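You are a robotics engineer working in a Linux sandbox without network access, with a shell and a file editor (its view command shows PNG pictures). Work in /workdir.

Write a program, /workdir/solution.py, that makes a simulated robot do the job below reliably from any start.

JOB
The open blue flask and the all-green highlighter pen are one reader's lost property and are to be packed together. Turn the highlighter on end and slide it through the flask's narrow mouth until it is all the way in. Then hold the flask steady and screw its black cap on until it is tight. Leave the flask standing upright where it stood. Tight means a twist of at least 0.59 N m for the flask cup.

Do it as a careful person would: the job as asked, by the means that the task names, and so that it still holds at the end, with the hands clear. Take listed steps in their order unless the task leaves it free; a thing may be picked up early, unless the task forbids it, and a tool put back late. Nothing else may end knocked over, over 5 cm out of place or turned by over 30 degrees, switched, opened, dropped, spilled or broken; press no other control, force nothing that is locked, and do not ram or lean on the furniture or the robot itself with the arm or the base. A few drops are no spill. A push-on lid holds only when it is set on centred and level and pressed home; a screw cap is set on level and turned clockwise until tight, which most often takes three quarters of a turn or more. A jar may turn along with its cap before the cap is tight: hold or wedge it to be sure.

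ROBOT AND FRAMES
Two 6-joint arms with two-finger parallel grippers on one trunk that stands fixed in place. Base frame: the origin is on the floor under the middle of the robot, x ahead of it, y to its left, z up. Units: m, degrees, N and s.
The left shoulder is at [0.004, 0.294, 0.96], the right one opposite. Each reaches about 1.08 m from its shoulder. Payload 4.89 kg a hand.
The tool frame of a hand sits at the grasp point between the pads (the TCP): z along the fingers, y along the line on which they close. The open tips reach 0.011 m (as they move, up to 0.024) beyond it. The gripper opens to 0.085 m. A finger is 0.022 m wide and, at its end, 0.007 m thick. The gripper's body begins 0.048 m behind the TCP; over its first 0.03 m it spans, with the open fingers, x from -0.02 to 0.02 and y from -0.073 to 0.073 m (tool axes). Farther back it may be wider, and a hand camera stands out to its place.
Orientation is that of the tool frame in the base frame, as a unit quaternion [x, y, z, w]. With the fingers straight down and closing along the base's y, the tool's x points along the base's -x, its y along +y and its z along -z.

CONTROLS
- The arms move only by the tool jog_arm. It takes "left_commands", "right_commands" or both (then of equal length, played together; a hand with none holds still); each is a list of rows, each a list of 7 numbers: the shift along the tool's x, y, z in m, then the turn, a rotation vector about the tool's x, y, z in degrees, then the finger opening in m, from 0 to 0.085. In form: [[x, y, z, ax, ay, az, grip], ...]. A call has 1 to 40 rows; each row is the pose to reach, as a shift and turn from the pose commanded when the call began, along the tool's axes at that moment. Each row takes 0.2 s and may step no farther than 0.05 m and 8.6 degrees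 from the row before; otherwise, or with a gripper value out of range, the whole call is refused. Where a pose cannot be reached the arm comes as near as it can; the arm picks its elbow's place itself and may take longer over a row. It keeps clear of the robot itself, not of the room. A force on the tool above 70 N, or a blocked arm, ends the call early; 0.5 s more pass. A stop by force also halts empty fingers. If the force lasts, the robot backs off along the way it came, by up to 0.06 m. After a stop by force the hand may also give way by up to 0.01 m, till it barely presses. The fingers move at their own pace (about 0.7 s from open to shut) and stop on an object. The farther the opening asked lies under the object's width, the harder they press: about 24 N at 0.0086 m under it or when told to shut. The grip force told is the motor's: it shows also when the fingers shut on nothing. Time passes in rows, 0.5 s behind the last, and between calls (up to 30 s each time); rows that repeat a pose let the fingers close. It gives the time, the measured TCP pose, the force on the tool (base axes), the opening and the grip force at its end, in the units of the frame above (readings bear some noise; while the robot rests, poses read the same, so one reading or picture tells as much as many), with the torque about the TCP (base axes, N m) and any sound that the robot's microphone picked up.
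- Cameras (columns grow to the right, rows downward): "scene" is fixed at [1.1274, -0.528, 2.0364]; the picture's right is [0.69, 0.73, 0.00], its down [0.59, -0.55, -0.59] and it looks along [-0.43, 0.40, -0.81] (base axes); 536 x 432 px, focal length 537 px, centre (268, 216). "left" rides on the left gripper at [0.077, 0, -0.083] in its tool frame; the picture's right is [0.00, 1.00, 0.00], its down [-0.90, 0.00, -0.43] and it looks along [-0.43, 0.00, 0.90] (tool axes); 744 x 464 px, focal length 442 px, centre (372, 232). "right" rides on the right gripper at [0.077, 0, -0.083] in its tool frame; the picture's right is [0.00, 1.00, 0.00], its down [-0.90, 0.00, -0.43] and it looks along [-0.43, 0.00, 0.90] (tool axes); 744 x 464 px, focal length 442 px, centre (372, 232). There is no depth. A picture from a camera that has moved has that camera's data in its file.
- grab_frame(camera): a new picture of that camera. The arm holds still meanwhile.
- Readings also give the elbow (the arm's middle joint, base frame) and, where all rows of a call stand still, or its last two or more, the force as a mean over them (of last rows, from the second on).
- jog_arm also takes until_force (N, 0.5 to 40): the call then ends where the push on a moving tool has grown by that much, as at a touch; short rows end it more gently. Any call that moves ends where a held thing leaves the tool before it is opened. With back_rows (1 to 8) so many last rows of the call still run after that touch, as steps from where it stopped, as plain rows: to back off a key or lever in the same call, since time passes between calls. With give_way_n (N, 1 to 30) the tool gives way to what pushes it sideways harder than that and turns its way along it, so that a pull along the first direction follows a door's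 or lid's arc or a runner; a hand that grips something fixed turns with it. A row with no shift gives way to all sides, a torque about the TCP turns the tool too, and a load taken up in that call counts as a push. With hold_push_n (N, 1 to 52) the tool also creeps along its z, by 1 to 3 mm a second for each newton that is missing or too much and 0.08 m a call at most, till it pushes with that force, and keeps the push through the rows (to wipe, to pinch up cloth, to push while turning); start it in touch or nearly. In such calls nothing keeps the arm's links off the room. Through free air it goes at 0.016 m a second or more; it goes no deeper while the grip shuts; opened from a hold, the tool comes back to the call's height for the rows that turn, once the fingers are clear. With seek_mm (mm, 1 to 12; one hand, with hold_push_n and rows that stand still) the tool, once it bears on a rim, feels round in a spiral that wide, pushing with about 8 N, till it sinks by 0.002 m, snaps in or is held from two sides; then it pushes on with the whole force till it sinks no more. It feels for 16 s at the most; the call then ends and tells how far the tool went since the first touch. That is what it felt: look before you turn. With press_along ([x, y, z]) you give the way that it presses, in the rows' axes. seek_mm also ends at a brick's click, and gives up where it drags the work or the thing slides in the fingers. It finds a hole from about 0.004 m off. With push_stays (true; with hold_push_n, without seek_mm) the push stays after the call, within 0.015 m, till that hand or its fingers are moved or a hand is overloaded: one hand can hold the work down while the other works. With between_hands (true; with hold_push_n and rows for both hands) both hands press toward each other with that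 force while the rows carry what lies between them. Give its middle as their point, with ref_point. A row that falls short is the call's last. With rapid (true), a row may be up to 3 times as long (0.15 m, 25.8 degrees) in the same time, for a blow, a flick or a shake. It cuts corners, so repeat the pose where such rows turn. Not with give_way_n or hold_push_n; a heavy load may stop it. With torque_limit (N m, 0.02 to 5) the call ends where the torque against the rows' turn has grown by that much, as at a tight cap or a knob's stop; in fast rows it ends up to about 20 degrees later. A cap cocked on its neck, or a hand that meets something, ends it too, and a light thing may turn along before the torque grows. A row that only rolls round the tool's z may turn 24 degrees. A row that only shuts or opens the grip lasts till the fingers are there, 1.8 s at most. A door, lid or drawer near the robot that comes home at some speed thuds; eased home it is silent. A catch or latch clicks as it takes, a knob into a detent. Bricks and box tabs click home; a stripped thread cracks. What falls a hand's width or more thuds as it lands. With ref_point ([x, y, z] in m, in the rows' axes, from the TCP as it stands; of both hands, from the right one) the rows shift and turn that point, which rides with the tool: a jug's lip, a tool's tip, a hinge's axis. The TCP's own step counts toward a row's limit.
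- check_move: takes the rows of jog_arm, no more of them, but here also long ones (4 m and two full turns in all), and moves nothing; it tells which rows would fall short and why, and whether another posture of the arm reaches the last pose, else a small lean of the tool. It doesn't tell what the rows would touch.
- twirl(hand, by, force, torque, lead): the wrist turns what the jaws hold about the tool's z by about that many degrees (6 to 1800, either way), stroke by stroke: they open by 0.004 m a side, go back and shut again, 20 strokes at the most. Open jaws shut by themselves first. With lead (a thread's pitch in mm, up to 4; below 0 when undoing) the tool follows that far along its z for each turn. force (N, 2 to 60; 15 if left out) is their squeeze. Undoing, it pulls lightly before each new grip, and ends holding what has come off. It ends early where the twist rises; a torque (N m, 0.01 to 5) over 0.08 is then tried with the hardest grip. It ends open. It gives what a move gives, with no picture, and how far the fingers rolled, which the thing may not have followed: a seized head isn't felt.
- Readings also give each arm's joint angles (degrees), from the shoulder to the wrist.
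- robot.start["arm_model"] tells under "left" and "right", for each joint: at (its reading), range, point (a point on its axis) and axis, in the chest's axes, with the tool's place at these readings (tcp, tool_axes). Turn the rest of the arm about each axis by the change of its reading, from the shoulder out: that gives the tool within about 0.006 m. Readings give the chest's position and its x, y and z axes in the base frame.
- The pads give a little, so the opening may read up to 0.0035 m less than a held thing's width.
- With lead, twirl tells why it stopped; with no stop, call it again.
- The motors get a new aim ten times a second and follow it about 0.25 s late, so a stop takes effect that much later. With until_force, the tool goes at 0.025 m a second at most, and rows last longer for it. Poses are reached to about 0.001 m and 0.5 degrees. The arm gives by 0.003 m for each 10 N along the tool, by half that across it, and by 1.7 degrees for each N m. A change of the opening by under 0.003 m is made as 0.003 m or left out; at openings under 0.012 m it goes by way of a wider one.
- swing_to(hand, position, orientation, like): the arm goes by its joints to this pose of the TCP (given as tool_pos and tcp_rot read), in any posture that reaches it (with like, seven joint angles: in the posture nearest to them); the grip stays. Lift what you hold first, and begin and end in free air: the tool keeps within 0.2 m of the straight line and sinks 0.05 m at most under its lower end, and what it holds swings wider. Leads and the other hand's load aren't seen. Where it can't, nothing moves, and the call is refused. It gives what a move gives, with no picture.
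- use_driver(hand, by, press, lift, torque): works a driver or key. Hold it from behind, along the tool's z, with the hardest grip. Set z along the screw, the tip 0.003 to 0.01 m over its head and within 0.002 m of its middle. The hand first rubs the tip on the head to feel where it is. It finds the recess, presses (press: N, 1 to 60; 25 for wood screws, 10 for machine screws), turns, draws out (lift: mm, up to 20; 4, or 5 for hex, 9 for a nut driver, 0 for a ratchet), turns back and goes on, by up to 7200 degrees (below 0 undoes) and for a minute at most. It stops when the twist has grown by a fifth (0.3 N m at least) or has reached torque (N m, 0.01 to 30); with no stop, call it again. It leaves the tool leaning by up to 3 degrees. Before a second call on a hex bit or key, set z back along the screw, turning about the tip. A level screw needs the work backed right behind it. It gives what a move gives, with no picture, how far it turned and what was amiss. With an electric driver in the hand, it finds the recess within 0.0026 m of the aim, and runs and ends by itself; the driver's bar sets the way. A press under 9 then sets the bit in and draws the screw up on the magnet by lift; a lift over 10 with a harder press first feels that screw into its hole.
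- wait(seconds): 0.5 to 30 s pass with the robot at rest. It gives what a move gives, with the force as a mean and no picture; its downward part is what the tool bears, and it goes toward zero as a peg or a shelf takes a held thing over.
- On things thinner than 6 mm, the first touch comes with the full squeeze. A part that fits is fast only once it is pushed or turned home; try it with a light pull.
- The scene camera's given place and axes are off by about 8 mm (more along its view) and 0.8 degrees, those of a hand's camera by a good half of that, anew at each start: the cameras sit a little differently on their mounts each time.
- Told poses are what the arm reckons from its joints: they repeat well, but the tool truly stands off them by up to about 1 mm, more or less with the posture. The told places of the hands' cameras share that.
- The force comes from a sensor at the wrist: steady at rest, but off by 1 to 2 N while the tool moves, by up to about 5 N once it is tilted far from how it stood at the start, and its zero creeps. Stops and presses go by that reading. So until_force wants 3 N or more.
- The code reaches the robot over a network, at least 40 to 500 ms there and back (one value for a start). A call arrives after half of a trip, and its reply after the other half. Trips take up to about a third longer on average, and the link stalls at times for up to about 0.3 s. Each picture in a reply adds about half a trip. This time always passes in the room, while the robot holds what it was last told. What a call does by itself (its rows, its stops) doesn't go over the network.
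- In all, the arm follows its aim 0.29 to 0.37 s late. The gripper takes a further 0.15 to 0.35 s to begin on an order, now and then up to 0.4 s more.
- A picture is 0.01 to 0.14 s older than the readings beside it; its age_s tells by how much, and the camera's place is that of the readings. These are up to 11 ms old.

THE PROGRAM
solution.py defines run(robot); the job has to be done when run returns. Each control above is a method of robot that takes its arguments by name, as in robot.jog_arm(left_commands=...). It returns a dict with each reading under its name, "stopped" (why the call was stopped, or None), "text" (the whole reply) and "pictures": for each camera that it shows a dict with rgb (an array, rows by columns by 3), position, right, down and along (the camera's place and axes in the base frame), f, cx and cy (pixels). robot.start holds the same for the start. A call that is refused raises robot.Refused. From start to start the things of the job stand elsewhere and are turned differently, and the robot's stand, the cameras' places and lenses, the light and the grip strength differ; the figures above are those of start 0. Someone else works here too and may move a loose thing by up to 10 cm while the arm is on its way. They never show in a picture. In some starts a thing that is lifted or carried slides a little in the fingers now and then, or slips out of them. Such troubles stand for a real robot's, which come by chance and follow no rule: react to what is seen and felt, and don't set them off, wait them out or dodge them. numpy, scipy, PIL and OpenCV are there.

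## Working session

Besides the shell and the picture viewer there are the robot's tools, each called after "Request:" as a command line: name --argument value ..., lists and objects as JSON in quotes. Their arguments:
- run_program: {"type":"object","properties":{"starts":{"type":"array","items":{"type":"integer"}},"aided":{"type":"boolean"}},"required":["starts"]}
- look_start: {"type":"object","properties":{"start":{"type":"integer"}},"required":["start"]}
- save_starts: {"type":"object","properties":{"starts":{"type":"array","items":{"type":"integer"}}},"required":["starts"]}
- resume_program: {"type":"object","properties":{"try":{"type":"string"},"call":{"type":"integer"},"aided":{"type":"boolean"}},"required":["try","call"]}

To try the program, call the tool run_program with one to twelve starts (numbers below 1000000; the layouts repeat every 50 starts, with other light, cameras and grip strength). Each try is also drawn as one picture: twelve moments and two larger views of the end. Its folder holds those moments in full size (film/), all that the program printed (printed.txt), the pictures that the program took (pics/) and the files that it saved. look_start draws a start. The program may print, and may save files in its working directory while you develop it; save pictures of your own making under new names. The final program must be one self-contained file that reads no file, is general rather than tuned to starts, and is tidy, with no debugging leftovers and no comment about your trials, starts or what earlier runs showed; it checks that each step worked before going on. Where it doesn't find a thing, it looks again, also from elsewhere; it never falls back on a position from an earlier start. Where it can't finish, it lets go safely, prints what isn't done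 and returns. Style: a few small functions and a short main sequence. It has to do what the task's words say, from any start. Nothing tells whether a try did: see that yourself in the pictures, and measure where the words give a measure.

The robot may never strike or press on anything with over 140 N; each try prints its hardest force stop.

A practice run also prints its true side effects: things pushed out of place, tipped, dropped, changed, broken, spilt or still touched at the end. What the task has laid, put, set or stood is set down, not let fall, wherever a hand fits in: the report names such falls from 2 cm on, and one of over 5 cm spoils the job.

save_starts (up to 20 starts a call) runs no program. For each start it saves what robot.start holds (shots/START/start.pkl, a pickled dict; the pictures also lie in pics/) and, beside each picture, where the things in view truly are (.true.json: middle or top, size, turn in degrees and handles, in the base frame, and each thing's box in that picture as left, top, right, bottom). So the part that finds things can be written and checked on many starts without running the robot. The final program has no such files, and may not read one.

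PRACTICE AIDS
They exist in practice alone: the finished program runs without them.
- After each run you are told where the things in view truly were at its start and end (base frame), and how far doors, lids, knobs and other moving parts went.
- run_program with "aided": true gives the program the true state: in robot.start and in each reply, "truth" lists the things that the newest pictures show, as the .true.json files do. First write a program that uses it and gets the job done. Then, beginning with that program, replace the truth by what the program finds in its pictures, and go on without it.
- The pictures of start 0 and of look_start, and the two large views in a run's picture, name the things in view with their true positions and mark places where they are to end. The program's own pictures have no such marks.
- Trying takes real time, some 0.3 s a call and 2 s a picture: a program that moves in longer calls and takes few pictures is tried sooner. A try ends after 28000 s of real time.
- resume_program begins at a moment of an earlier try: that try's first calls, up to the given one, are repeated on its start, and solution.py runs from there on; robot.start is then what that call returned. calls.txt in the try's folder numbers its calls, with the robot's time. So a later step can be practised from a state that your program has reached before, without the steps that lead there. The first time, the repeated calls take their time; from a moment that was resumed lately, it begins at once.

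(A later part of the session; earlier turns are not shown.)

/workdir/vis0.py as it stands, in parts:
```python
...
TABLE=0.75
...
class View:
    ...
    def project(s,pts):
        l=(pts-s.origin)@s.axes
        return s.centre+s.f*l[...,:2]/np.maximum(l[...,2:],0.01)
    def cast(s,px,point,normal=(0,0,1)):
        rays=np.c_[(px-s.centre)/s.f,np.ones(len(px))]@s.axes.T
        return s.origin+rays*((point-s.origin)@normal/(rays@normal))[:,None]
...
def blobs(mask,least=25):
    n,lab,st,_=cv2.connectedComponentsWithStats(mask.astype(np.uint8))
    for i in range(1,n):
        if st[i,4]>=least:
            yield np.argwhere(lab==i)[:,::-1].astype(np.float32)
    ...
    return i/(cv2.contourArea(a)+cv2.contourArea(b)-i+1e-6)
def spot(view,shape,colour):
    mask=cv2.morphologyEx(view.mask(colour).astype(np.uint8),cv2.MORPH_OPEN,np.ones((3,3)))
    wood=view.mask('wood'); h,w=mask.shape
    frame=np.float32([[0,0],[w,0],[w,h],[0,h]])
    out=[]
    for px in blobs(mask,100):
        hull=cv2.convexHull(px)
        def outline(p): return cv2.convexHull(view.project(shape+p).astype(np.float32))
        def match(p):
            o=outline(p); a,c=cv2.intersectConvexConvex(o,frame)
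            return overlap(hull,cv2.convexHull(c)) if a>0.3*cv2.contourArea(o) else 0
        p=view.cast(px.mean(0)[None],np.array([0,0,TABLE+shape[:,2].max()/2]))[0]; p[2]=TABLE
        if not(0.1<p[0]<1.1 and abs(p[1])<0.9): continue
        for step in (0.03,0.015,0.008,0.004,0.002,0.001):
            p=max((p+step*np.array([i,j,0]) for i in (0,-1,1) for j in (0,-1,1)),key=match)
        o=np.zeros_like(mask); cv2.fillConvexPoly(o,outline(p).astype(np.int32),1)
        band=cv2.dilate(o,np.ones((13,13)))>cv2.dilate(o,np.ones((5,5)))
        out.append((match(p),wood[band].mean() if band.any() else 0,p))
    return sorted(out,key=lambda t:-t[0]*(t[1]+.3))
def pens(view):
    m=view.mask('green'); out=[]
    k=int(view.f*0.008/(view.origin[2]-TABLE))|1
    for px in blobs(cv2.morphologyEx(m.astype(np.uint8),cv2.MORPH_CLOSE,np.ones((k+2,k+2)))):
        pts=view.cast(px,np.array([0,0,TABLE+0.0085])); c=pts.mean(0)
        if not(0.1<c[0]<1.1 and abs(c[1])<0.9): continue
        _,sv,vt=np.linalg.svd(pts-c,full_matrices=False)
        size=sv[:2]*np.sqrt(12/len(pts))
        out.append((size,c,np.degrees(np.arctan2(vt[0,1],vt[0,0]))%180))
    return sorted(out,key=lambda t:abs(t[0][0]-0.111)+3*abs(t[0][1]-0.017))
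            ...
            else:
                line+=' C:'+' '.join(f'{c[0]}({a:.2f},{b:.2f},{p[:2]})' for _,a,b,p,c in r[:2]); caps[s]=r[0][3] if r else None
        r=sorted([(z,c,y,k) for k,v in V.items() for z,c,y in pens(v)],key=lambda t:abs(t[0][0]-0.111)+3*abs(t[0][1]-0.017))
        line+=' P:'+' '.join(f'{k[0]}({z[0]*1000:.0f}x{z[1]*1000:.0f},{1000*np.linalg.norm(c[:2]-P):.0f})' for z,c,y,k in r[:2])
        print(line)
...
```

```bash
cd /workdir && python - <<'EOF'
import re
s=open('vis0.py').read()
a=s.index('def spot'); b=s.index('def pens')
s=s[:a]+'''def fill(view,px):
    return cv2.fillConvexPoly(np.zeros(view.rgb.shape[:2],np.uint8),cv2.convexHull(np.rint(px).astype(np.int32)),1)
def spot(view,shape,colour):
    mask=cv2.morphologyEx(view.mask(colour).astype(np.uint8),cv2.MORPH_OPEN,np.ones((3,3)))
    wood=view.mask('wood'); h,w=mask.shape
    out=[]
    for px in blobs(mask,100):
        hull=fill(view,px)
        def match(p):
            o=view.project(shape+p); m=fill(view,o); full=cv2.contourArea(cv2.convexHull(o.astype(np.float32)))
            return np.count_nonzero(m&hull)/(np.count_nonzero(m|hull)+0.3*max(0,full-np.count_nonzero(m)))
        p=view.cast(px.mean(0)[None],np.array([0,0,TABLE+shape[:,2].max()/2]))[0]; p[2]=TABLE
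        if not(0.1<p[0]<1.1 and abs(p[1])<0.9): continue
        for step in (0.04,0.02,0.01,0.005,0.002):
            p=max((p+step*np.array([i,j,0]) for i in (0,-1,1) for j in (0,-1,1)),key=match)
        o=fill(view,view.project(shape+p))
        band=cv2.dilate(o,np.ones((13,13)))>cv2.dilate(o,np.ones((5,5)))
        out.append((match(p),wood[band].mean() if band.any() else 0,p))
    return sorted(out,key=lambda t:-t[0]*(t[1]+.3))
'''+s[b:]
s=s.replace("for _,a,b,p,c in r[:2]); caps","for _,a,b,p,c in r[:4]); caps").replace("        line+=' P:'","        if 0: line+=' P:'")
open('vis0.py','w').write(s)
EOF
time python vis0.py
```

```text
 0 F[ 0.729 -0.105] P[0.684 0.388]  F:s(0.83,0.71,9) l(0.67,0.90,19) r(0.68,0.73,37) C:l(0.93,1.00,[ 0.768 -0.363]) s(0.92,1.00,[ 0.783 -0.352]) r(0.91,1.00,[ 0.761 -0.346]) r(0.57,0.40,[0.585 0.114])
 1 F[ 0.3   -0.034] P[0.232 0.197]  F:r(0.85,0.83,3) s(0.91,0.48,23) l(0.57,0.71,24) C:l(0.92,1.00,[ 0.326 -0.244]) r(0.92,1.00,[ 0.317 -0.241]) s(0.73,1.00,[ 0.323 -0.228]) s(0.43,0.51,[ 0.359 -0.017])
 2 F[ 0.353 -0.072] P[0.417 0.55 ]  F:r(0.92,0.90,3) s(0.89,0.59,10) C:s(0.94,1.00,[ 0.37  -0.237]) r(0.89,0.97,[ 0.371 -0.242]) l(0.52,0.45,[0.719 0.742]) s(0.23,0.91,[0.427 0.571])
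 3 F[ 0.379 -0.081] P[0.417 0.374]  F:l(0.86,0.97,1) s(0.91,0.72,11) r(0.57,0.79,24) C:s(0.91,1.00,[ 0.31  -0.297]) l(0.71,0.34,[1.026 0.244]) l(0.60,0.43,[1.054 0.094]) l(0.59,0.39,[1.011 0.004])
 4 F[ 0.326 -0.147] P[0.375 0.389]  F:r(0.86,0.84,9) s(0.84,0.86,11) l(0.84,0.85,3) C:r(0.54,0.97,[ 0.312 -0.248]) s(0.66,0.57,[ 0.329 -0.238]) l(0.31,0.65,[ 0.337 -0.115]) s(0.43,0.36,[0.736 0.29 ])
 5 F[ 0.413 -0.344] P[0.349 0.376]  F:s(0.84,0.88,30) l(0.68,1.00,9) r(0.76,0.79,13) C:l(0.92,1.00,[ 0.324 -0.289]) r(0.85,1.00,[ 0.315 -0.301]) s(0.90,0.71,[ 0.289 -0.291]) l(0.83,0.68,[ 0.415 -0.331])
 6 F[ 0.313 -0.112] P[0.349 0.645]  F:s(0.89,0.51,4) l(0.40,0.99,11) r(0.21,1.00,3) C:s(0.94,1.00,[ 0.316 -0.25 ]) r(0.41,1.00,[ 0.319 -0.243]) l(0.55,0.47,[0.674 0.748]) s(0.48,0.45,[ 0.732 -0.114])
 7 F[ 0.401 -0.192] P[0.35 0.09]  F:s(0.92,0.97,13) l(0.87,0.81,15) r(0.85,0.81,9) C:r(0.97,1.00,[ 0.367 -0.352]) l(0.90,0.80,[ 0.371 -0.341]) s(0.67,1.00,[ 0.379 -0.356]) s(0.25,0.71,[0.557 0.139])
 8 F[ 0.734 -0.106] P[0.683 0.377]  F:s(0.91,0.79,27) r(0.80,0.81,13) l(0.50,0.82,17) C:s(0.95,1.00,[ 0.705 -0.381]) r(0.93,1.00,[ 0.715 -0.405]) l(0.87,1.00,[ 0.727 -0.413]) r(0.59,0.43,[1.087 0.014])
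 9 F[ 0.365 -0.204] P[0.375 0.41 ]  F:l(0.90,0.67,4) s(0.90,0.66,10) r(0.59,0.79,7) C:s(0.91,0.73,[ 0.332 -0.343]) l(0.74,0.57,[ 0.364 -0.185]) l(0.83,0.33,[ 0.317 -0.337]) r(0.44,0.66,[ 0.373 -0.215])
10 F[ 0.466 -0.057] P[0.481 0.248]  F:l(0.93,0.76,9) r(0.81,0.71,13) s(0.92,0.47,12) C:s(0.91,1.00,[ 0.579 -0.357]) r(0.90,1.00,[ 0.566 -0.35 ]) l(0.91,0.85,[ 0.568 -0.339]) r(0.67,0.47,[0.433 0.196])
11 F[ 0.273 -0.043] P[0.473 0.086]  F:r(0.88,0.70,13) s(0.89,0.34,15) l(0.38,0.90,14) C:l(0.94,1.00,[ 0.361 -0.286]) s(0.94,1.00,[ 0.377 -0.287]) r(0.87,1.00,[ 0.369 -0.304]) l(0.38,0.71,[ 0.272 -0.023])
12 F[ 0.619 -0.05 ] P[0.411 0.292]  F:r(0.97,0.75,2) l(0.93,0.64,5) s(0.96,0.52,20) C:s(0.95,1.00,[ 0.348 -0.237]) l(0.92,1.00,[ 0.372 -0.236]) s(0.30,0.90,[0.391 0.321]) s(0.46,0.44,[ 0.181 -0.297])
13 F[ 0.719 -0.147] P[0.79 0.34]  F:r(0.87,0.89,6) s(0.78,0.58,10) l(0.59,0.74,33) C:r(0.92,1.00,[ 0.821 -0.296]) s(0.80,1.00,[ 0.828 -0.305]) l(0.66,0.61,[ 0.814 -0.289]) l(0.34,0.95,[ 0.602 -0.112])
14 F[ 0.289 -0.12 ] P[0.31 0.26]  F:l(0.60,0.78,24) s(0.82,0.45,18) l(0.15,0.14,157) C:r(0.95,1.00,[ 0.37  -0.256]) s(0.93,1.00,[ 0.38  -0.244]) l(0.91,0.82,[ 0.362 -0.247]) r(0.38,0.27,[0.754 0.17 ])
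15 F[ 0.376 -0.01 ] P[0.258 0.179]  F:s(0.93,0.89,16) l(0.78,0.81,6) r(0.14,1.00,13) C:s(0.94,1.00,[ 0.306 -0.351]) l(0.84,1.00,[ 0.318 -0.349]) l(0.48,0.57,[0.371 0.002]) l(0.55,0.42,[0.664 0.652])
16 F[ 0.274 -0.089] P[0.306 0.097]  F:r(0.71,0.74,20) s(0.86,0.35,8) l(0.34,0.99,10) C:l(0.95,1.00,[ 0.367 -0.249]) s(0.94,1.00,[ 0.374 -0.238]) r(0.93,1.00,[ 0.373 -0.253]) l(0.30,0.73,[ 0.278 -0.089])
17 F[ 0.824 -0.141] P[0.69  0.357]  F:r(0.96,0.92,6) s(0.86,0.73,18) C:r(0.91,1.00,[ 0.717 -0.401]) s(0.90,1.00,[ 0.715 -0.377]) l(0.39,0.96,[1.077 0.062]) s(0.38,1.00,[ 1.099 -0.31 ])
18 F[ 0.395 -0.229] P[0.336 0.307]  F:r(0.91,0.92,5) l(0.95,0.84,7) s(0.91,0.74,15) C:l(0.93,0.95,[ 0.321 -0.348]) r(0.81,0.97,[ 0.321 -0.339]) l(0.81,0.61,[ 0.395 -0.211]) s(0.76,0.59,[ 0.301 -0.358])
19 F[ 0.418 -0.137] P[0.364 0.444]  F:l(0.85,0.98,9) s(0.89,0.57,30) r(0.67,0.70,17) C:s(0.89,1.00,[ 0.379 -0.267]) r(0.35,1.00,[ 0.379 -0.298]) l(0.53,0.44,[ 0.407 -0.137]) r(0.68,0.17,[ 0.414 -0.057])
20 F[ 0.218 -0.085] P[0.417 0.463]  F:s(0.89,0.35,13) r(0.30,1.00,5) C:r(0.91,1.00,[ 0.322 -0.293]) s(0.82,1.00,[ 0.332 -0.296]) s(0.55,0.44,[0.736 0.085]) s(0.41,0.59,[0.704 0.14 ])
21 F[ 0.37  -0.141] P[0.345 0.024]  F:r(0.93,0.79,11) s(0.93,0.56,15) l(0.92,0.52,7) C:r(0.83,1.00,[ 0.362 -0.351]) s(0.76,1.00,[ 0.367 -0.335]) l(0.52,0.88,[0.316 0.011]) l(0.72,0.56,[ 0.354 -0.118])
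22 F[0.277 0.028] P[0.383 0.365]  F:r(0.51,1.00,5) s(0.87,0.38,11) r(0.02,0.00,37) C:r(0.91,1.00,[ 0.365 -0.293]) s(0.91,1.00,[ 0.361 -0.284]) r(0.58,0.36,[ 0.791 -0.624]) r(0.69,0.12,[0.976 0.059])
23 F[ 0.378 -0.071] P[0.289 0.27 ]  F:s(0.78,0.98,5) r(0.80,0.80,5) l(0.73,0.80,14) C:r(0.92,1.00,[ 0.324 -0.341]) l(0.91,1.00,[ 0.32  -0.336]) s(0.88,1.00,[ 0.312 -0.34 ]) l(0.58,0.48,[ 0.421 -0.136])
24 F[ 0.324 -0.148] P[0.273 0.265]  F:l(0.87,0.67,14) s(0.89,0.42,3) r(0.29,0.99,18) C:r(0.66,1.00,[ 0.371 -0.251]) s(0.43,1.00,[ 0.369 -0.248]) l(0.54,0.46,[ 0.342 -0.143]) l(0.25,0.88,[0.279 0.269])
25 F[ 0.655 -0.23 ] P[0.64  0.377]  F:s(0.82,0.93,8) r(0.84,0.90,9) l(0.64,0.88,8) C:r(0.91,1.00,[ 0.714 -0.397]) l(0.71,1.00,[ 0.516 -0.374]) l(0.90,0.73,[ 0.726 -0.414]) l(0.64,1.00,[ 0.507 -0.217])
26 F[ 0.774 -0.281] P[0.688 0.381]  F:r(0.94,1.00,4) s(0.89,0.61,11) l(0.54,0.58,6) C:r(0.95,1.00,[ 0.772 -0.447]) s(0.92,1.00,[ 0.775 -0.456]) l(0.92,1.00,[ 0.774 -0.442]) s(0.23,0.67,[ 0.78  -0.281])
27 F[ 0.429 -0.213] P[0.271 0.132]  F:s(0.92,0.83,43) l(0.88,0.80,5) r(0.33,0.97,34) C:l(0.89,1.00,[ 0.325 -0.347]) l(0.69,0.67,[ 0.428 -0.196]) s(0.63,0.62,[ 0.362 -0.337]) r(0.83,0.09,[0.942 0.04 ])
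28 F[ 0.713 -0.163] P[0.719 0.384]  F:r(0.91,0.90,13) l(0.86,0.63,15) s(0.86,0.60,18) C:r(0.93,1.00,[ 0.764 -0.35 ]) s(0.93,1.00,[ 0.779 -0.333]) l(0.93,0.88,[ 0.775 -0.357]) s(0.54,0.22,[0.596 0.447])
29 F[ 0.421 -0.272] P[0.398 0.403]  F:l(0.93,0.96,10) s(0.91,0.80,25) r(0.76,0.75,10) C:l(0.94,1.00,[ 0.321 -0.255]) l(0.67,0.66,[ 0.415 -0.26 ]) r(0.37,1.00,[ 0.33  -0.263]) r(0.50,0.59,[ 0.412 -0.286])
30 F[ 0.424 -0.038] P[0.419 0.307]  F:s(0.90,0.95,5) r(0.90,0.91,7) l(0.96,0.81,5) C:r(0.91,1.00,[ 0.317 -0.24 ]) s(0.94,0.82,[ 0.315 -0.253]) s(0.61,0.70,[ 0.432 -0.02 ]) s(0.44,0.89,[0.435 0.307])
31 F[ 0.584 -0.109] P[0.444 0.328]  F:r(0.79,0.90,8) s(0.76,0.91,21) l(0.73,0.70,35) C:r(0.92,1.00,[ 0.512 -0.298]) l(0.81,0.89,[ 0.51 -0.29]) s(0.85,0.76,[ 0.503 -0.332]) s(0.30,1.00,[ 0.922 -0.212])
32 F[ 0.745 -0.147] P[0.636 0.405]  F:r(0.87,0.98,7) s(0.84,0.74,13) l(0.14,0.81,111) C:l(0.92,1.00,[ 0.714 -0.392]) r(0.89,1.00,[ 0.72  -0.389]) s(0.87,1.00,[ 0.717 -0.384]) r(0.46,1.00,[0.502 0.217])
33 F[ 0.357 -0.035] P[0.332 0.375]  F:s(0.85,0.98,11) l(0.72,0.80,11) r(0.71,0.75,5) C:r(0.92,0.97,[ 0.318 -0.235]) s(0.89,1.00,[ 0.317 -0.236]) l(0.84,0.96,[ 0.319 -0.238]) l(0.83,0.65,[ 0.357 -0.031])
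34 F[ 0.355 -0.022] P[0.366 0.544]  F:l(0.80,0.72,15) r(0.73,0.80,6) s(0.86,0.58,14) C:r(0.88,1.00,[ 0.326 -0.344]) s(0.83,1.00,[ 0.327 -0.343]) l(0.50,1.00,[ 0.308 -0.343]) s(0.73,0.49,[0.178 0.813])
35 F[ 0.846 -0.052] P[0.763 0.324]  F:r(0.77,0.95,6) s(0.83,0.85,13) l(0.36,0.96,34) C:r(0.94,1.00,[ 0.824 -0.306]) l(0.89,1.00,[ 0.822 -0.288]) s(0.88,1.00,[ 0.829 -0.284]) l(0.36,0.64,[0.579 0.521])
36 F[ 0.311 -0.183] P[0.308 0.297]  F:r(0.80,0.68,21) s(0.89,0.53,6) l(0.65,0.75,6) C:r(0.95,1.00,[ 0.32  -0.301]) s(0.86,1.00,[ 0.311 -0.299]) r(0.40,0.72,[ 0.851 -0.646]) r(0.54,0.33,[ 0.297 -0.049])
37 F[0.428 0.323] P[0.404 0.563]  F:r(0.88,0.98,3) l(0.92,0.77,8) s(0.95,0.70,10) C:s(0.91,1.00,[ 0.322 -0.232]) r(0.79,0.68,[ 0.319 -0.235]) l(0.74,0.52,[0.415 0.338]) s(0.58,0.62,[0.454 0.345])
38 F[0.76  0.012] P[0.82  0.313]  F:l(0.90,0.96,6) s(0.84,0.99,10) r(0.91,0.82,6) C:r(0.94,1.00,[ 0.721 -0.307]) s(0.92,1.00,[ 0.728 -0.308]) l(0.92,1.00,[ 0.717 -0.292]) s(0.53,0.74,[0.776 0.027])
39 F[0.31 0.04] P[0.358 0.375]  F:s(0.91,0.54,2) C:s(0.92,1.00,[ 0.315 -0.307]) s(0.78,0.46,[ 0.729 -0.184]) s(0.44,0.68,[0.304 0.097]) l(0.59,0.19,[0.735 0.783])
40 F[ 0.659 -0.118] P[0.708 0.418]  F:l(0.87,1.00,2) r(0.86,0.84,18) s(0.91,0.39,17) C:r(0.93,1.00,[ 0.716 -0.397]) s(0.92,1.00,[ 0.703 -0.398]) l(0.34,0.72,[ 0.646 -0.095]) s(0.52,0.30,[0.532 0.73 ])
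41 F[ 0.467 -0.123] P[0.424 0.338]  F:r(0.82,0.81,2) l(0.86,0.74,16) s(0.92,0.49,20) C:r(0.94,1.00,[ 0.517 -0.292]) s(0.89,1.00,[ 0.535 -0.306]) l(0.52,0.61,[ 0.52  -0.288]) l(0.68,0.27,[0.899 0.73 ])
42 F[ 0.341 -0.191] P[0.365 0.207]  F:l(0.80,0.93,4) s(0.89,0.67,14) r(0.46,1.00,7) C:s(0.89,1.00,[ 0.306 -0.341]) r(0.76,0.59,[0.702 0.034]) l(0.52,0.61,[ 1.012 -0.032]) l(0.69,0.27,[ 0.338 -0.203])
43 F[ 0.398 -0.042] P[0.323 0.128]  F:s(0.85,0.78,14) r(0.79,0.82,11) l(0.72,0.78,13) C:s(0.94,1.00,[ 0.317 -0.349]) r(0.88,1.00,[ 0.315 -0.348]) l(0.75,1.00,[ 0.326 -0.34 ]) l(0.61,0.46,[0.719 0.184])
44 F[ 0.769 -0.264] P[0.673 0.372]  F:r(0.89,0.91,6) s(0.86,0.81,26) l(0.01,0.83,135) C:s(0.94,1.00,[ 0.732 -0.399]) r(0.92,1.00,[ 0.719 -0.394]) l(0.77,0.96,[ 0.707 -0.393]) l(0.40,0.94,[1.067 0.071])
45 F[0.772 0.082] P[0.771 0.311]  F:l(0.87,1.00,10) s(0.93,0.58,10) r(0.15,0.55,117) C:s(0.96,1.00,[ 0.824 -0.296]) r(0.94,1.00,[ 0.811 -0.307]) l(0.94,1.00,[ 0.811 -0.302]) l(0.30,0.94,[0.75  0.304])
46 F[ 0.261 -0.212] P[0.287 0.028]  F:r(0.88,0.49,3) s(0.89,0.33,23) r(0.17,0.42,178) C:r(0.95,1.00,[ 0.367 -0.3  ]) s(0.94,1.00,[ 0.384 -0.289]) l(0.92,1.00,[ 0.361 -0.29 ]) r(0.42,0.74,[ 0.203 -0.303])
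47 F[ 0.422 -0.08 ] P[0.291 0.24 ]  F:r(0.93,0.96,5) s(0.87,1.00,11) l(0.80,0.81,10) C:s(0.94,1.00,[ 0.316 -0.28 ]) r(0.91,1.00,[ 0.326 -0.294]) l(0.87,0.99,[ 0.32  -0.292]) l(0.76,0.63,[ 0.418 -0.071])
48 F[ 0.421 -0.22 ] P[0.29  0.225]  F:s(0.79,1.00,14) l(0.87,0.78,13) r(0.73,1.00,14) C:s(0.95,1.00,[ 0.321 -0.364]) l(0.91,1.00,[ 0.315 -0.344]) l(0.56,0.67,[ 0.404 -0.193]) s(0.21,0.94,[0.287 0.225])
49 F[ 0.395 -0.018] P[0.417 0.324]  F:s(0.94,0.88,5) r(0.93,0.86,6) l(0.37,1.00,3) C:r(0.95,1.00,[ 0.316 -0.245]) s(0.86,1.00,[ 0.322 -0.25 ]) l(0.85,0.76,[1.044 0.169]) l(0.51,0.84,[1.023 0.042])
real	0m12.341s
user	0m12.600s
sys	0m0.180s
```

```bash
cd /workdir && python - <<'EOF'
import pickle,numpy as np
from PIL import Image
L=pickle.load(open('runs/007_start3/log.pkl','rb')); L5=pickle.load(open('runs/005_start3/log.pkl','rb'))
W=Image.new('RGB',(1800,1200))
W.paste(Image.fromarray(L[6]['pic']['rgb']).crop((260,0,480,220)).resize((600,600),Image.BICUBIC),(0,0))
W.paste(Image.fromarray(L5[13]['pic']['rgb']).crop((260,50,480,270)).resize((600,600),Image.BICUBIC),(600,0))
W.paste(Image.fromarray(L5[14]['pic']['rgb']).crop((260,20,480,240)).resize((600,600),Image.BICUBIC),(1200,0))
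W.paste(Image.fromarray(L5[16]['pic']['rgb']).crop((260,80,480,300)).resize((600,600),Image.BICUBIC),(0,600))
W.paste(Image.fromarray(L5[10]['pic']['rgb']).crop((140,0,600,460)).resize((600,600),Image.BICUBIC),(600,600))
W.paste(Image.fromarray(L[16]['pic']['rgb']).crop((260,170,480,390)).resize((600,600),Image.BICUBIC),(1200,600))
W.save('m.png')
print(L[6]['pic'].keys(), {k:v for k,v in L[6]['pic'].items() if k!='rgb'}, L[6]['p'], L[6]['truth'])
EOF
```

```text
dict_keys(['position', 'right', 'down', 'along', 'f', 'cx', 'cy', 'age_s', 'rgb']) {'position': array([ 0.3628, -0.081 ,  1.1423]), 'right': array([-0.0011,  1.    ,  0.0018]), 'down': array([9.054e-01, 3.000e-04, 4.245e-01]), 'along': array([ 0.4245,  0.0021, -0.9054]), 'f': 442.4, 'cx': 372.0, 'cy': 232.0, 'age_s': 0.034} [ 0.4399 -0.0809  1.0599] [{'name': 'highlighter', 'centre': [0.417, 0.374, 0.758], 'size': [0.122, 0.017, 0.017], 'yaw': 81.0, 'tilt': 0, 'foot_top_z': [0.75, 0.767]}, {'name': 'vacuum flask', 'centre': [0.379, -0.081, 0.877], 'size': [0.076, 0.076, 0.253], 'yaw': 34.0, 'tilt': 0, 'foot_top_z': [0.75, 1.003]}, {'name': 'flask cup', 'centre': [0.44, -0.081, 1.062], 'size': [0.074, 0.072, 0.066], 'yaw': -90.0, 'tilt': 1, 'foot_top_z': [1.028, 1.095]}, {'name': 'marker pen', 'centre': [0.35, 0.057, 0.759], 'size': [0.135, 0.02, 0.018], 'yaw': -90.0, 'tilt': 0, 'foot_top_z': [0.75, 0.768]}, {'name': 'fanned book', 'centre': [0.76, -0.202, 0.865], 'size': [0.168, 0.169, 0.23], 'yaw': -53.0, 'tilt': 0, 'foot_top_z': [0.75, 0.98]}, {'name': 'fanned book', 'centre': [0.73, 0.138, 0.853], 'size': [0.192, 0.142, 0.206], 'yaw': -71.0, 'tilt': 0, 'foot_top_z': [0.75, 0.956]}]
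```

View /workdir/m.png

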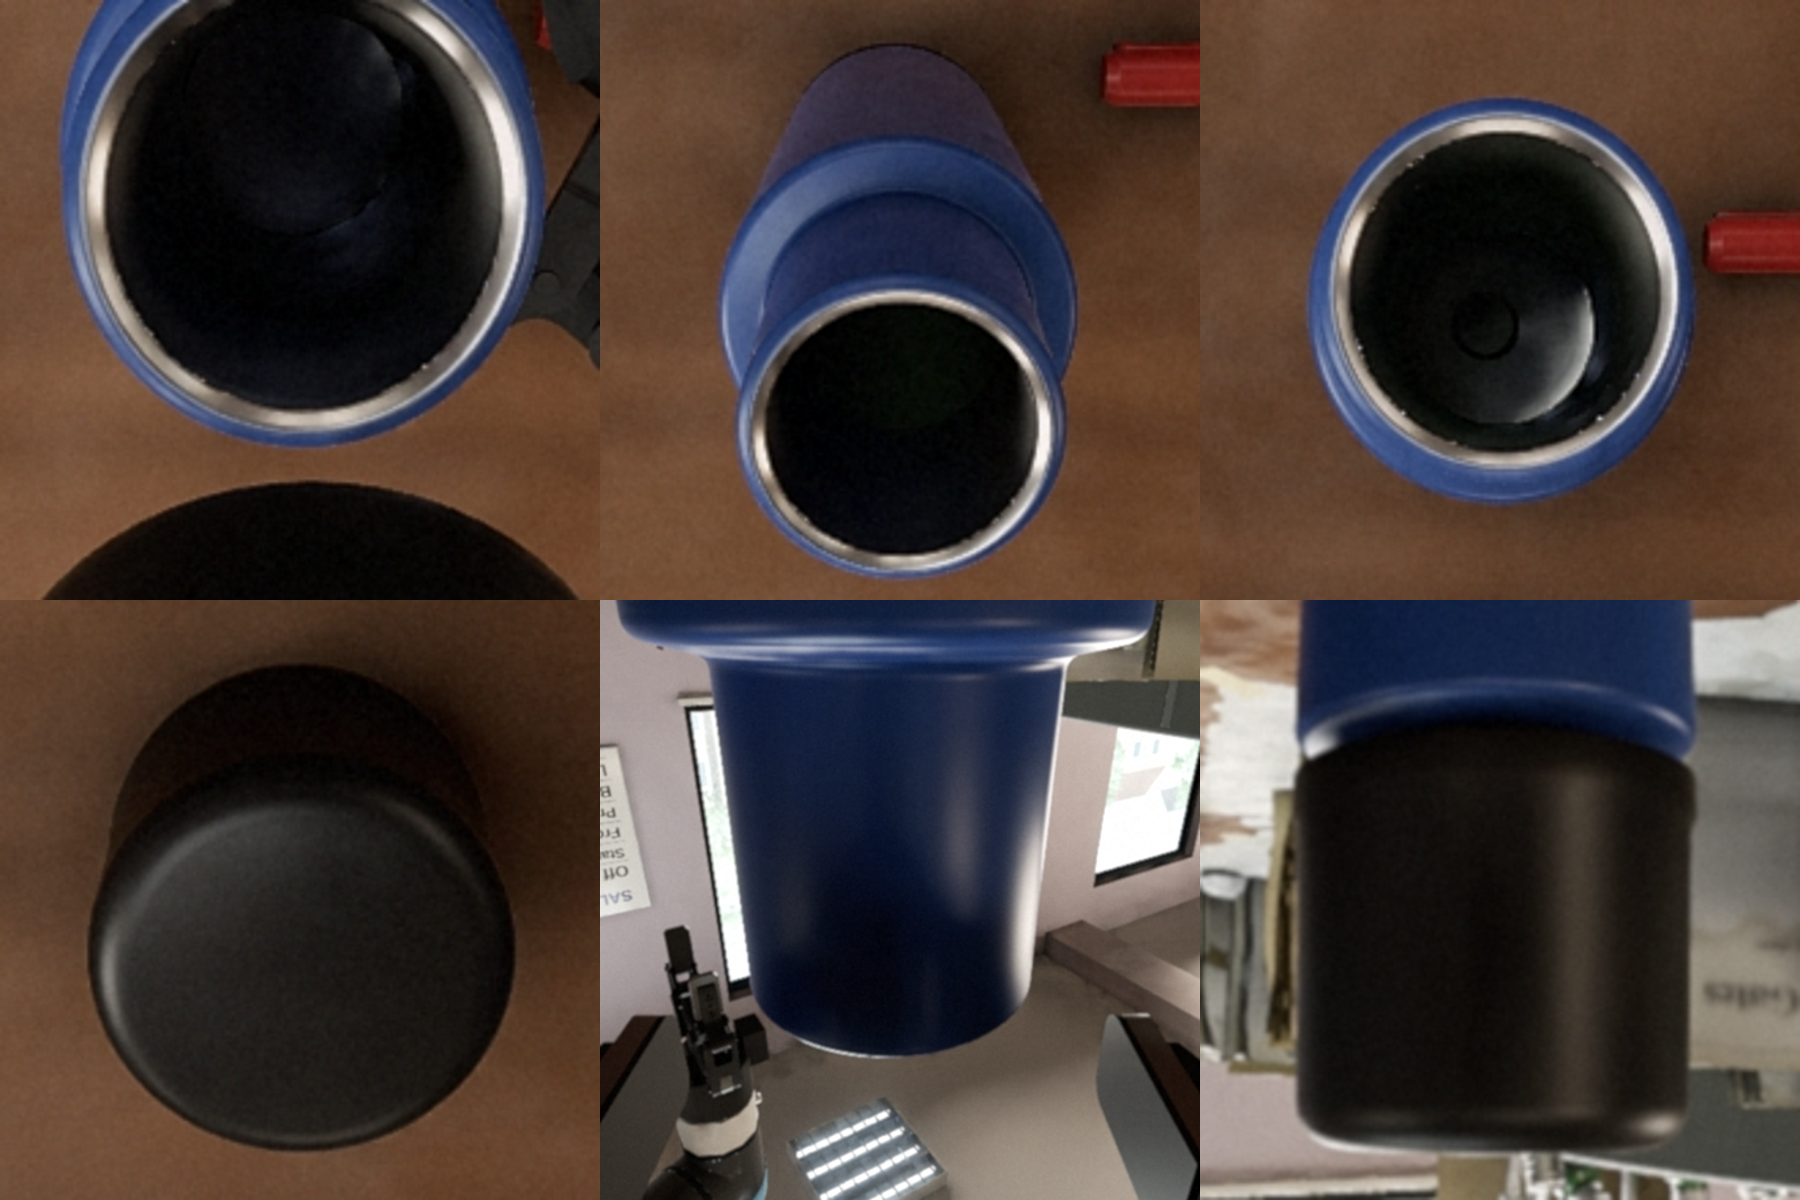

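```bash
cd /workdir && cat > vis1.py <<'EOF'
import numpy as np, cv2, pickle
from scipy.spatial.transform import Rotation
from scipy.optimize import least_squares
np.set_printoptions(precision=4,suppress=True,linewidth=200)
TABLE=0.75
def rings(*profile):
    angle=np.linspace(0,2*np.pi,90,endpoint=False)
    return np.array([(r*np.cos(a),r*np.sin(a),z) for r,z in profile for a in angle])
class View:
    def __init__(s,p,mount=np.zeros(6)):
        s.rgb=cv2.GaussianBlur(p['rgb'].astype(np.float32),(0,0),1.0)
        s.told=np.array(p['position']),np.array([p['right'],p['down'],p['along']]).T
        s.f=p['f']; s.centre=np.array([p['cx'],p['cy']])-0.5; s.correct(mount)
    def correct(s,m):
        o,a=s.told; s.origin=o+a@m[:3]; s.axes=a@Rotation.from_rotvec(m[3:]).as_matrix()
    def project(s,pts):
        l=(pts-s.origin)@s.axes
        return s.centre+s.f*l[...,:2]/np.maximum(l[...,2:],0.01)
def outline(view,points,count=120):
    px=view.project(points); h=cv2.convexHull(px.astype(np.float32),returnPoints=False)[:,0]; h=np.r_[h,h[0]]
    along=np.r_[0,np.cumsum(np.linalg.norm(np.diff(px[h],axis=0),axis=1))]
    t=np.linspace(0,along[-1],count,endpoint=False)
    return np.stack([np.interp(t,along,c) for c in np.c_[points,np.arange(len(points))][h].T],1)
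def edges(view,points,tint,span):
    pts=outline(view,points)[:,:3]; px=view.project(pts)
    tan=np.roll(px,-1,0)-np.roll(px,1,0); n=tan[:,::-1]*[1,-1]/np.linalg.norm(tan,axis=1,keepdims=True)
    off=np.arange(-span-1,span+1.1,0.25)
    g=(px[:,None]+off[:,None]*n[:,None]).astype(np.float32)
    prof=cv2.remap(view.rgb@np.float32(tint),g[...,0],g[...,1],cv2.INTER_LINEAR,borderValue=np.nan)
    slope=np.nan_to_num(prof[:,8:]-prof[:,:-8]); peak=slope.max(1)
    w=np.maximum(slope-0.8*peak[:,None],0)+1e-9
    o=w@off[4:-4]/w.sum(1)
    ok=(peak>0.35*np.percentile(peak,80))&(np.abs(o)<span-0.5)&(peak>4)
    return pts[ok],(px+o[:,None]*n)[ok],n[ok]
BLUE=(1,0,-1); 
def flask(k):
    return [(rings((k[0],0.013),(k[0],k[1]),(k[0]-0.0025,k[1]+0.004)),(1,0,-1)),
            (rings((k[2],0.21),(k[2],k[3]),(k[2]-0.001,k[3]+0.001)),(1,0,-1)),
            (rings((k[4],k[5])),(-1,0,1)),
            (rings((k[6],k[7])),(1,0,0))]
def cap(k):
    return [(rings((k[0],0.001),(k[0],0.011),(k[1],0.02),(k[2],k[3]),(k[2]-0.0015,k[3]+0.0035),(k[2]-0.005,k[3]+0.005)),(1,0,-0.5))]
def resid(view,model,found):
    # distance of edge pixels to the model's outline
    px=view.project(model); h=cv2.convexHull(px.astype(np.float32),returnPoints=False)[:,0]
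    a=px[h]; b=np.roll(a,-1,0); t=b-a; n=t[:,::-1]*[1,-1]/np.linalg.norm(t,axis=1,keepdims=True)
    return np.max(np.sum((found[:,None]-a)*n,2),1) if len(found) else np.zeros(0)
if __name__=='__main__':
    L5=pickle.load(open('runs/005_start3/log.pkl','rb')); L7=pickle.load(open('runs/007_start3/log.pkl','rb')); P4=pickle.load(open('runs/004_start3/pics.pkl','rb'))
    print(type(P4),type(P4[0]), P4[0].keys() if isinstance(P4[0],dict) else len(P4[0]))
    P4=[p if 'rgb' in p else p['pictures']['right'] for p in P4] if isinstance(P4[0],dict) else [[q for q in p if isinstance(q,dict) and 'rgb' in q][0] for p in P4]
    FV=[View(p) for p in P4+[L5[13]['pic'],L5[14]['pic'],L5[15]['pic'],L7[6]['pic']]]
    CV=[View(L5[i]['pic']) for i in (13,14,15,16)]+[View(L7[0]['pic'])]
    x=np.r_[np.zeros(6),0.379,-0.081,0.32,-0.30, 0.0368,0.194,0.0268,0.2515,0.0245,0.253,0.022,0.252, 0.0365,0.0355,0.0355,0.061]
    x0=x.copy(); sig=np.r_[[0.004]*3,[0.008]*3,[1]*4,[0.002]*12]; sig[15]=0.0001; sig[10]=0.0002
    def models(x):
        for v in FV+CV: v.correct(x[:6])
        return [(v,m+[*x[6:8],TABLE],t) for v in FV for m,t in flask(x[10:18])]+[(v,m+[*x[8:10],TABLE],t) for v in CV for m,t in cap(x[18:])]
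    for span in (14,8,4,3,3):
        E=[edges(v,m,t,span)[1] for v,m,t in models(x)]
        f=lambda x: np.concatenate([resid(v,m,e) for (v,m,t),e in zip(models(x),E)]+[3*(x-x0)/sig])
        r=least_squares(f,x,loss='cauchy',f_scale=span/6,x_scale=0.001,max_nfev=15); x=r.x
        print(span,x,np.median(np.abs(r.fun)))
    out=[]
    for (v,m,t),e in zip(models(x),E):
        d=resid(v,m,e); print(len(e),np.round(np.median(d),2) if len(d) else '',np.round(np.median(np.abs(d)),2) if len(d) else '',end=' | ')
    from PIL import Image
    W=Image.new('RGB',(2000,1500))
    for i,v in enumerate((FV+CV)[:4]+(FV+CV)[4:6]+(FV+CV)[7:]):
        im=cv2.resize(v.rgb.astype(np.uint8),None,fx=4,fy=4,interpolation=cv2.INTER_CUBIC); allp=[]
        for (w,m,t),e in zip(models(x),E):
            if w is v:
                cv2.polylines(im,[cv2.convexHull(np.rint((v.project(m)+.5)*4).astype(np.int32))],True,(255,255,0),1); allp+=list(e)
                for p in e: cv2.circle(im,tuple(np.rint((p+.5)*4).astype(int)),2,(255,0,0),-1)
        a=np.array(allp)*4; c=(a.min(0)+a.max(0))/2; h=(a.max(0)-a.min(0)).max()/2+30
        W.paste(Image.fromarray(im).crop((c[0]-h,c[1]-h,c[0]+h,c[1]+h)).resize((500,500)),(i%4*500,i//4*500))
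    W.save('m.png')
EOF
time python vis1.py
```

```text
<class 'list'> <class 'tuple'> 3
14 [-0.002   0.0015 -0.0035 -0.0044  0.0117  0.0064  0.3787 -0.081   0.3197 -0.3001  0.0379  0.1927  0.0279  0.2509  0.0249  0.253   0.0227  0.2521  0.0374  0.0355  0.0339  0.059 ] 0.39652409267597755
8 [-0.002   0.0016 -0.0033 -0.0039  0.0118  0.006   0.3787 -0.081   0.3197 -0.3001  0.038   0.1903  0.0276  0.2516  0.0249  0.253   0.0226  0.2521  0.0374  0.0355  0.0341  0.0587] 0.30606405406049086
4 [-0.0021  0.0017 -0.0034 -0.0036  0.0122  0.0061  0.3787 -0.081   0.3197 -0.3     0.038   0.1899  0.0274  0.2522  0.0248  0.2532  0.0226  0.2522  0.0375  0.0355  0.0342  0.0585] 0.25095598811617786
3 [-0.0021  0.0017 -0.0034 -0.0035  0.0123  0.0061  0.3787 -0.081   0.3197 -0.3     0.038   0.1898  0.0273  0.2523  0.0248  0.2532  0.0226  0.2522  0.0375  0.0355  0.0342  0.0583] 0.24111767667045764
3 [-0.0021  0.0017 -0.0033 -0.0035  0.0123  0.0061  0.3787 -0.081   0.3197 -0.3     0.038   0.1898  0.0273  0.2523  0.0248  0.2532  0.0226  0.2522  0.0375  0.0355  0.0342  0.0583] 0.24321756461299032
77 0.06 0.24 | 61 0.43 0.43 | 120 -0.25 0.25 | 120 -0.14 0.23 | 78 0.26 0.26 | 66 -0.25 0.27 | 120 -0.1 0.22 | 120 -0.01 0.46 | 84 0.07 0.18 | 68 0.04 0.1 | 120 -0.16 0.24 | 120 -0.06 0.24 | 74 0.09 0.38 | 66 0.04 0.08 | 120 0.07 0.2 | 120 -0.09 0.19 | 67 -0.1 0.1 | 32 1.8 1.8 | 69 0.22 0.25 | 71 0.15 0.27 | 68 -0.01 0.21 | 64 0.25 0.25 | 120 -0.19 0.19 | 119 -0.15 0.22 | 104 0.07 0.3 | 67 -0.14 0.44 | 120 0.22 0.22 | 117 0.27 0.35 | 84 -0.17 0.22 | 17 -0.1 0.12 | 0   | 0   | 35 0.1 0.21 | 72 -0.31 0.37 | 99 0.22 0.33 | 91 0.11 0.27 | 91 0.06 0.32 | 117 -0.13 0.27 | 110 -0.08 0.13 | 103 0.07 0.17 | 39 -0.11 0.44 | 
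real	0m25.132s
user	0m28.545s
sys	0m0.300s
```

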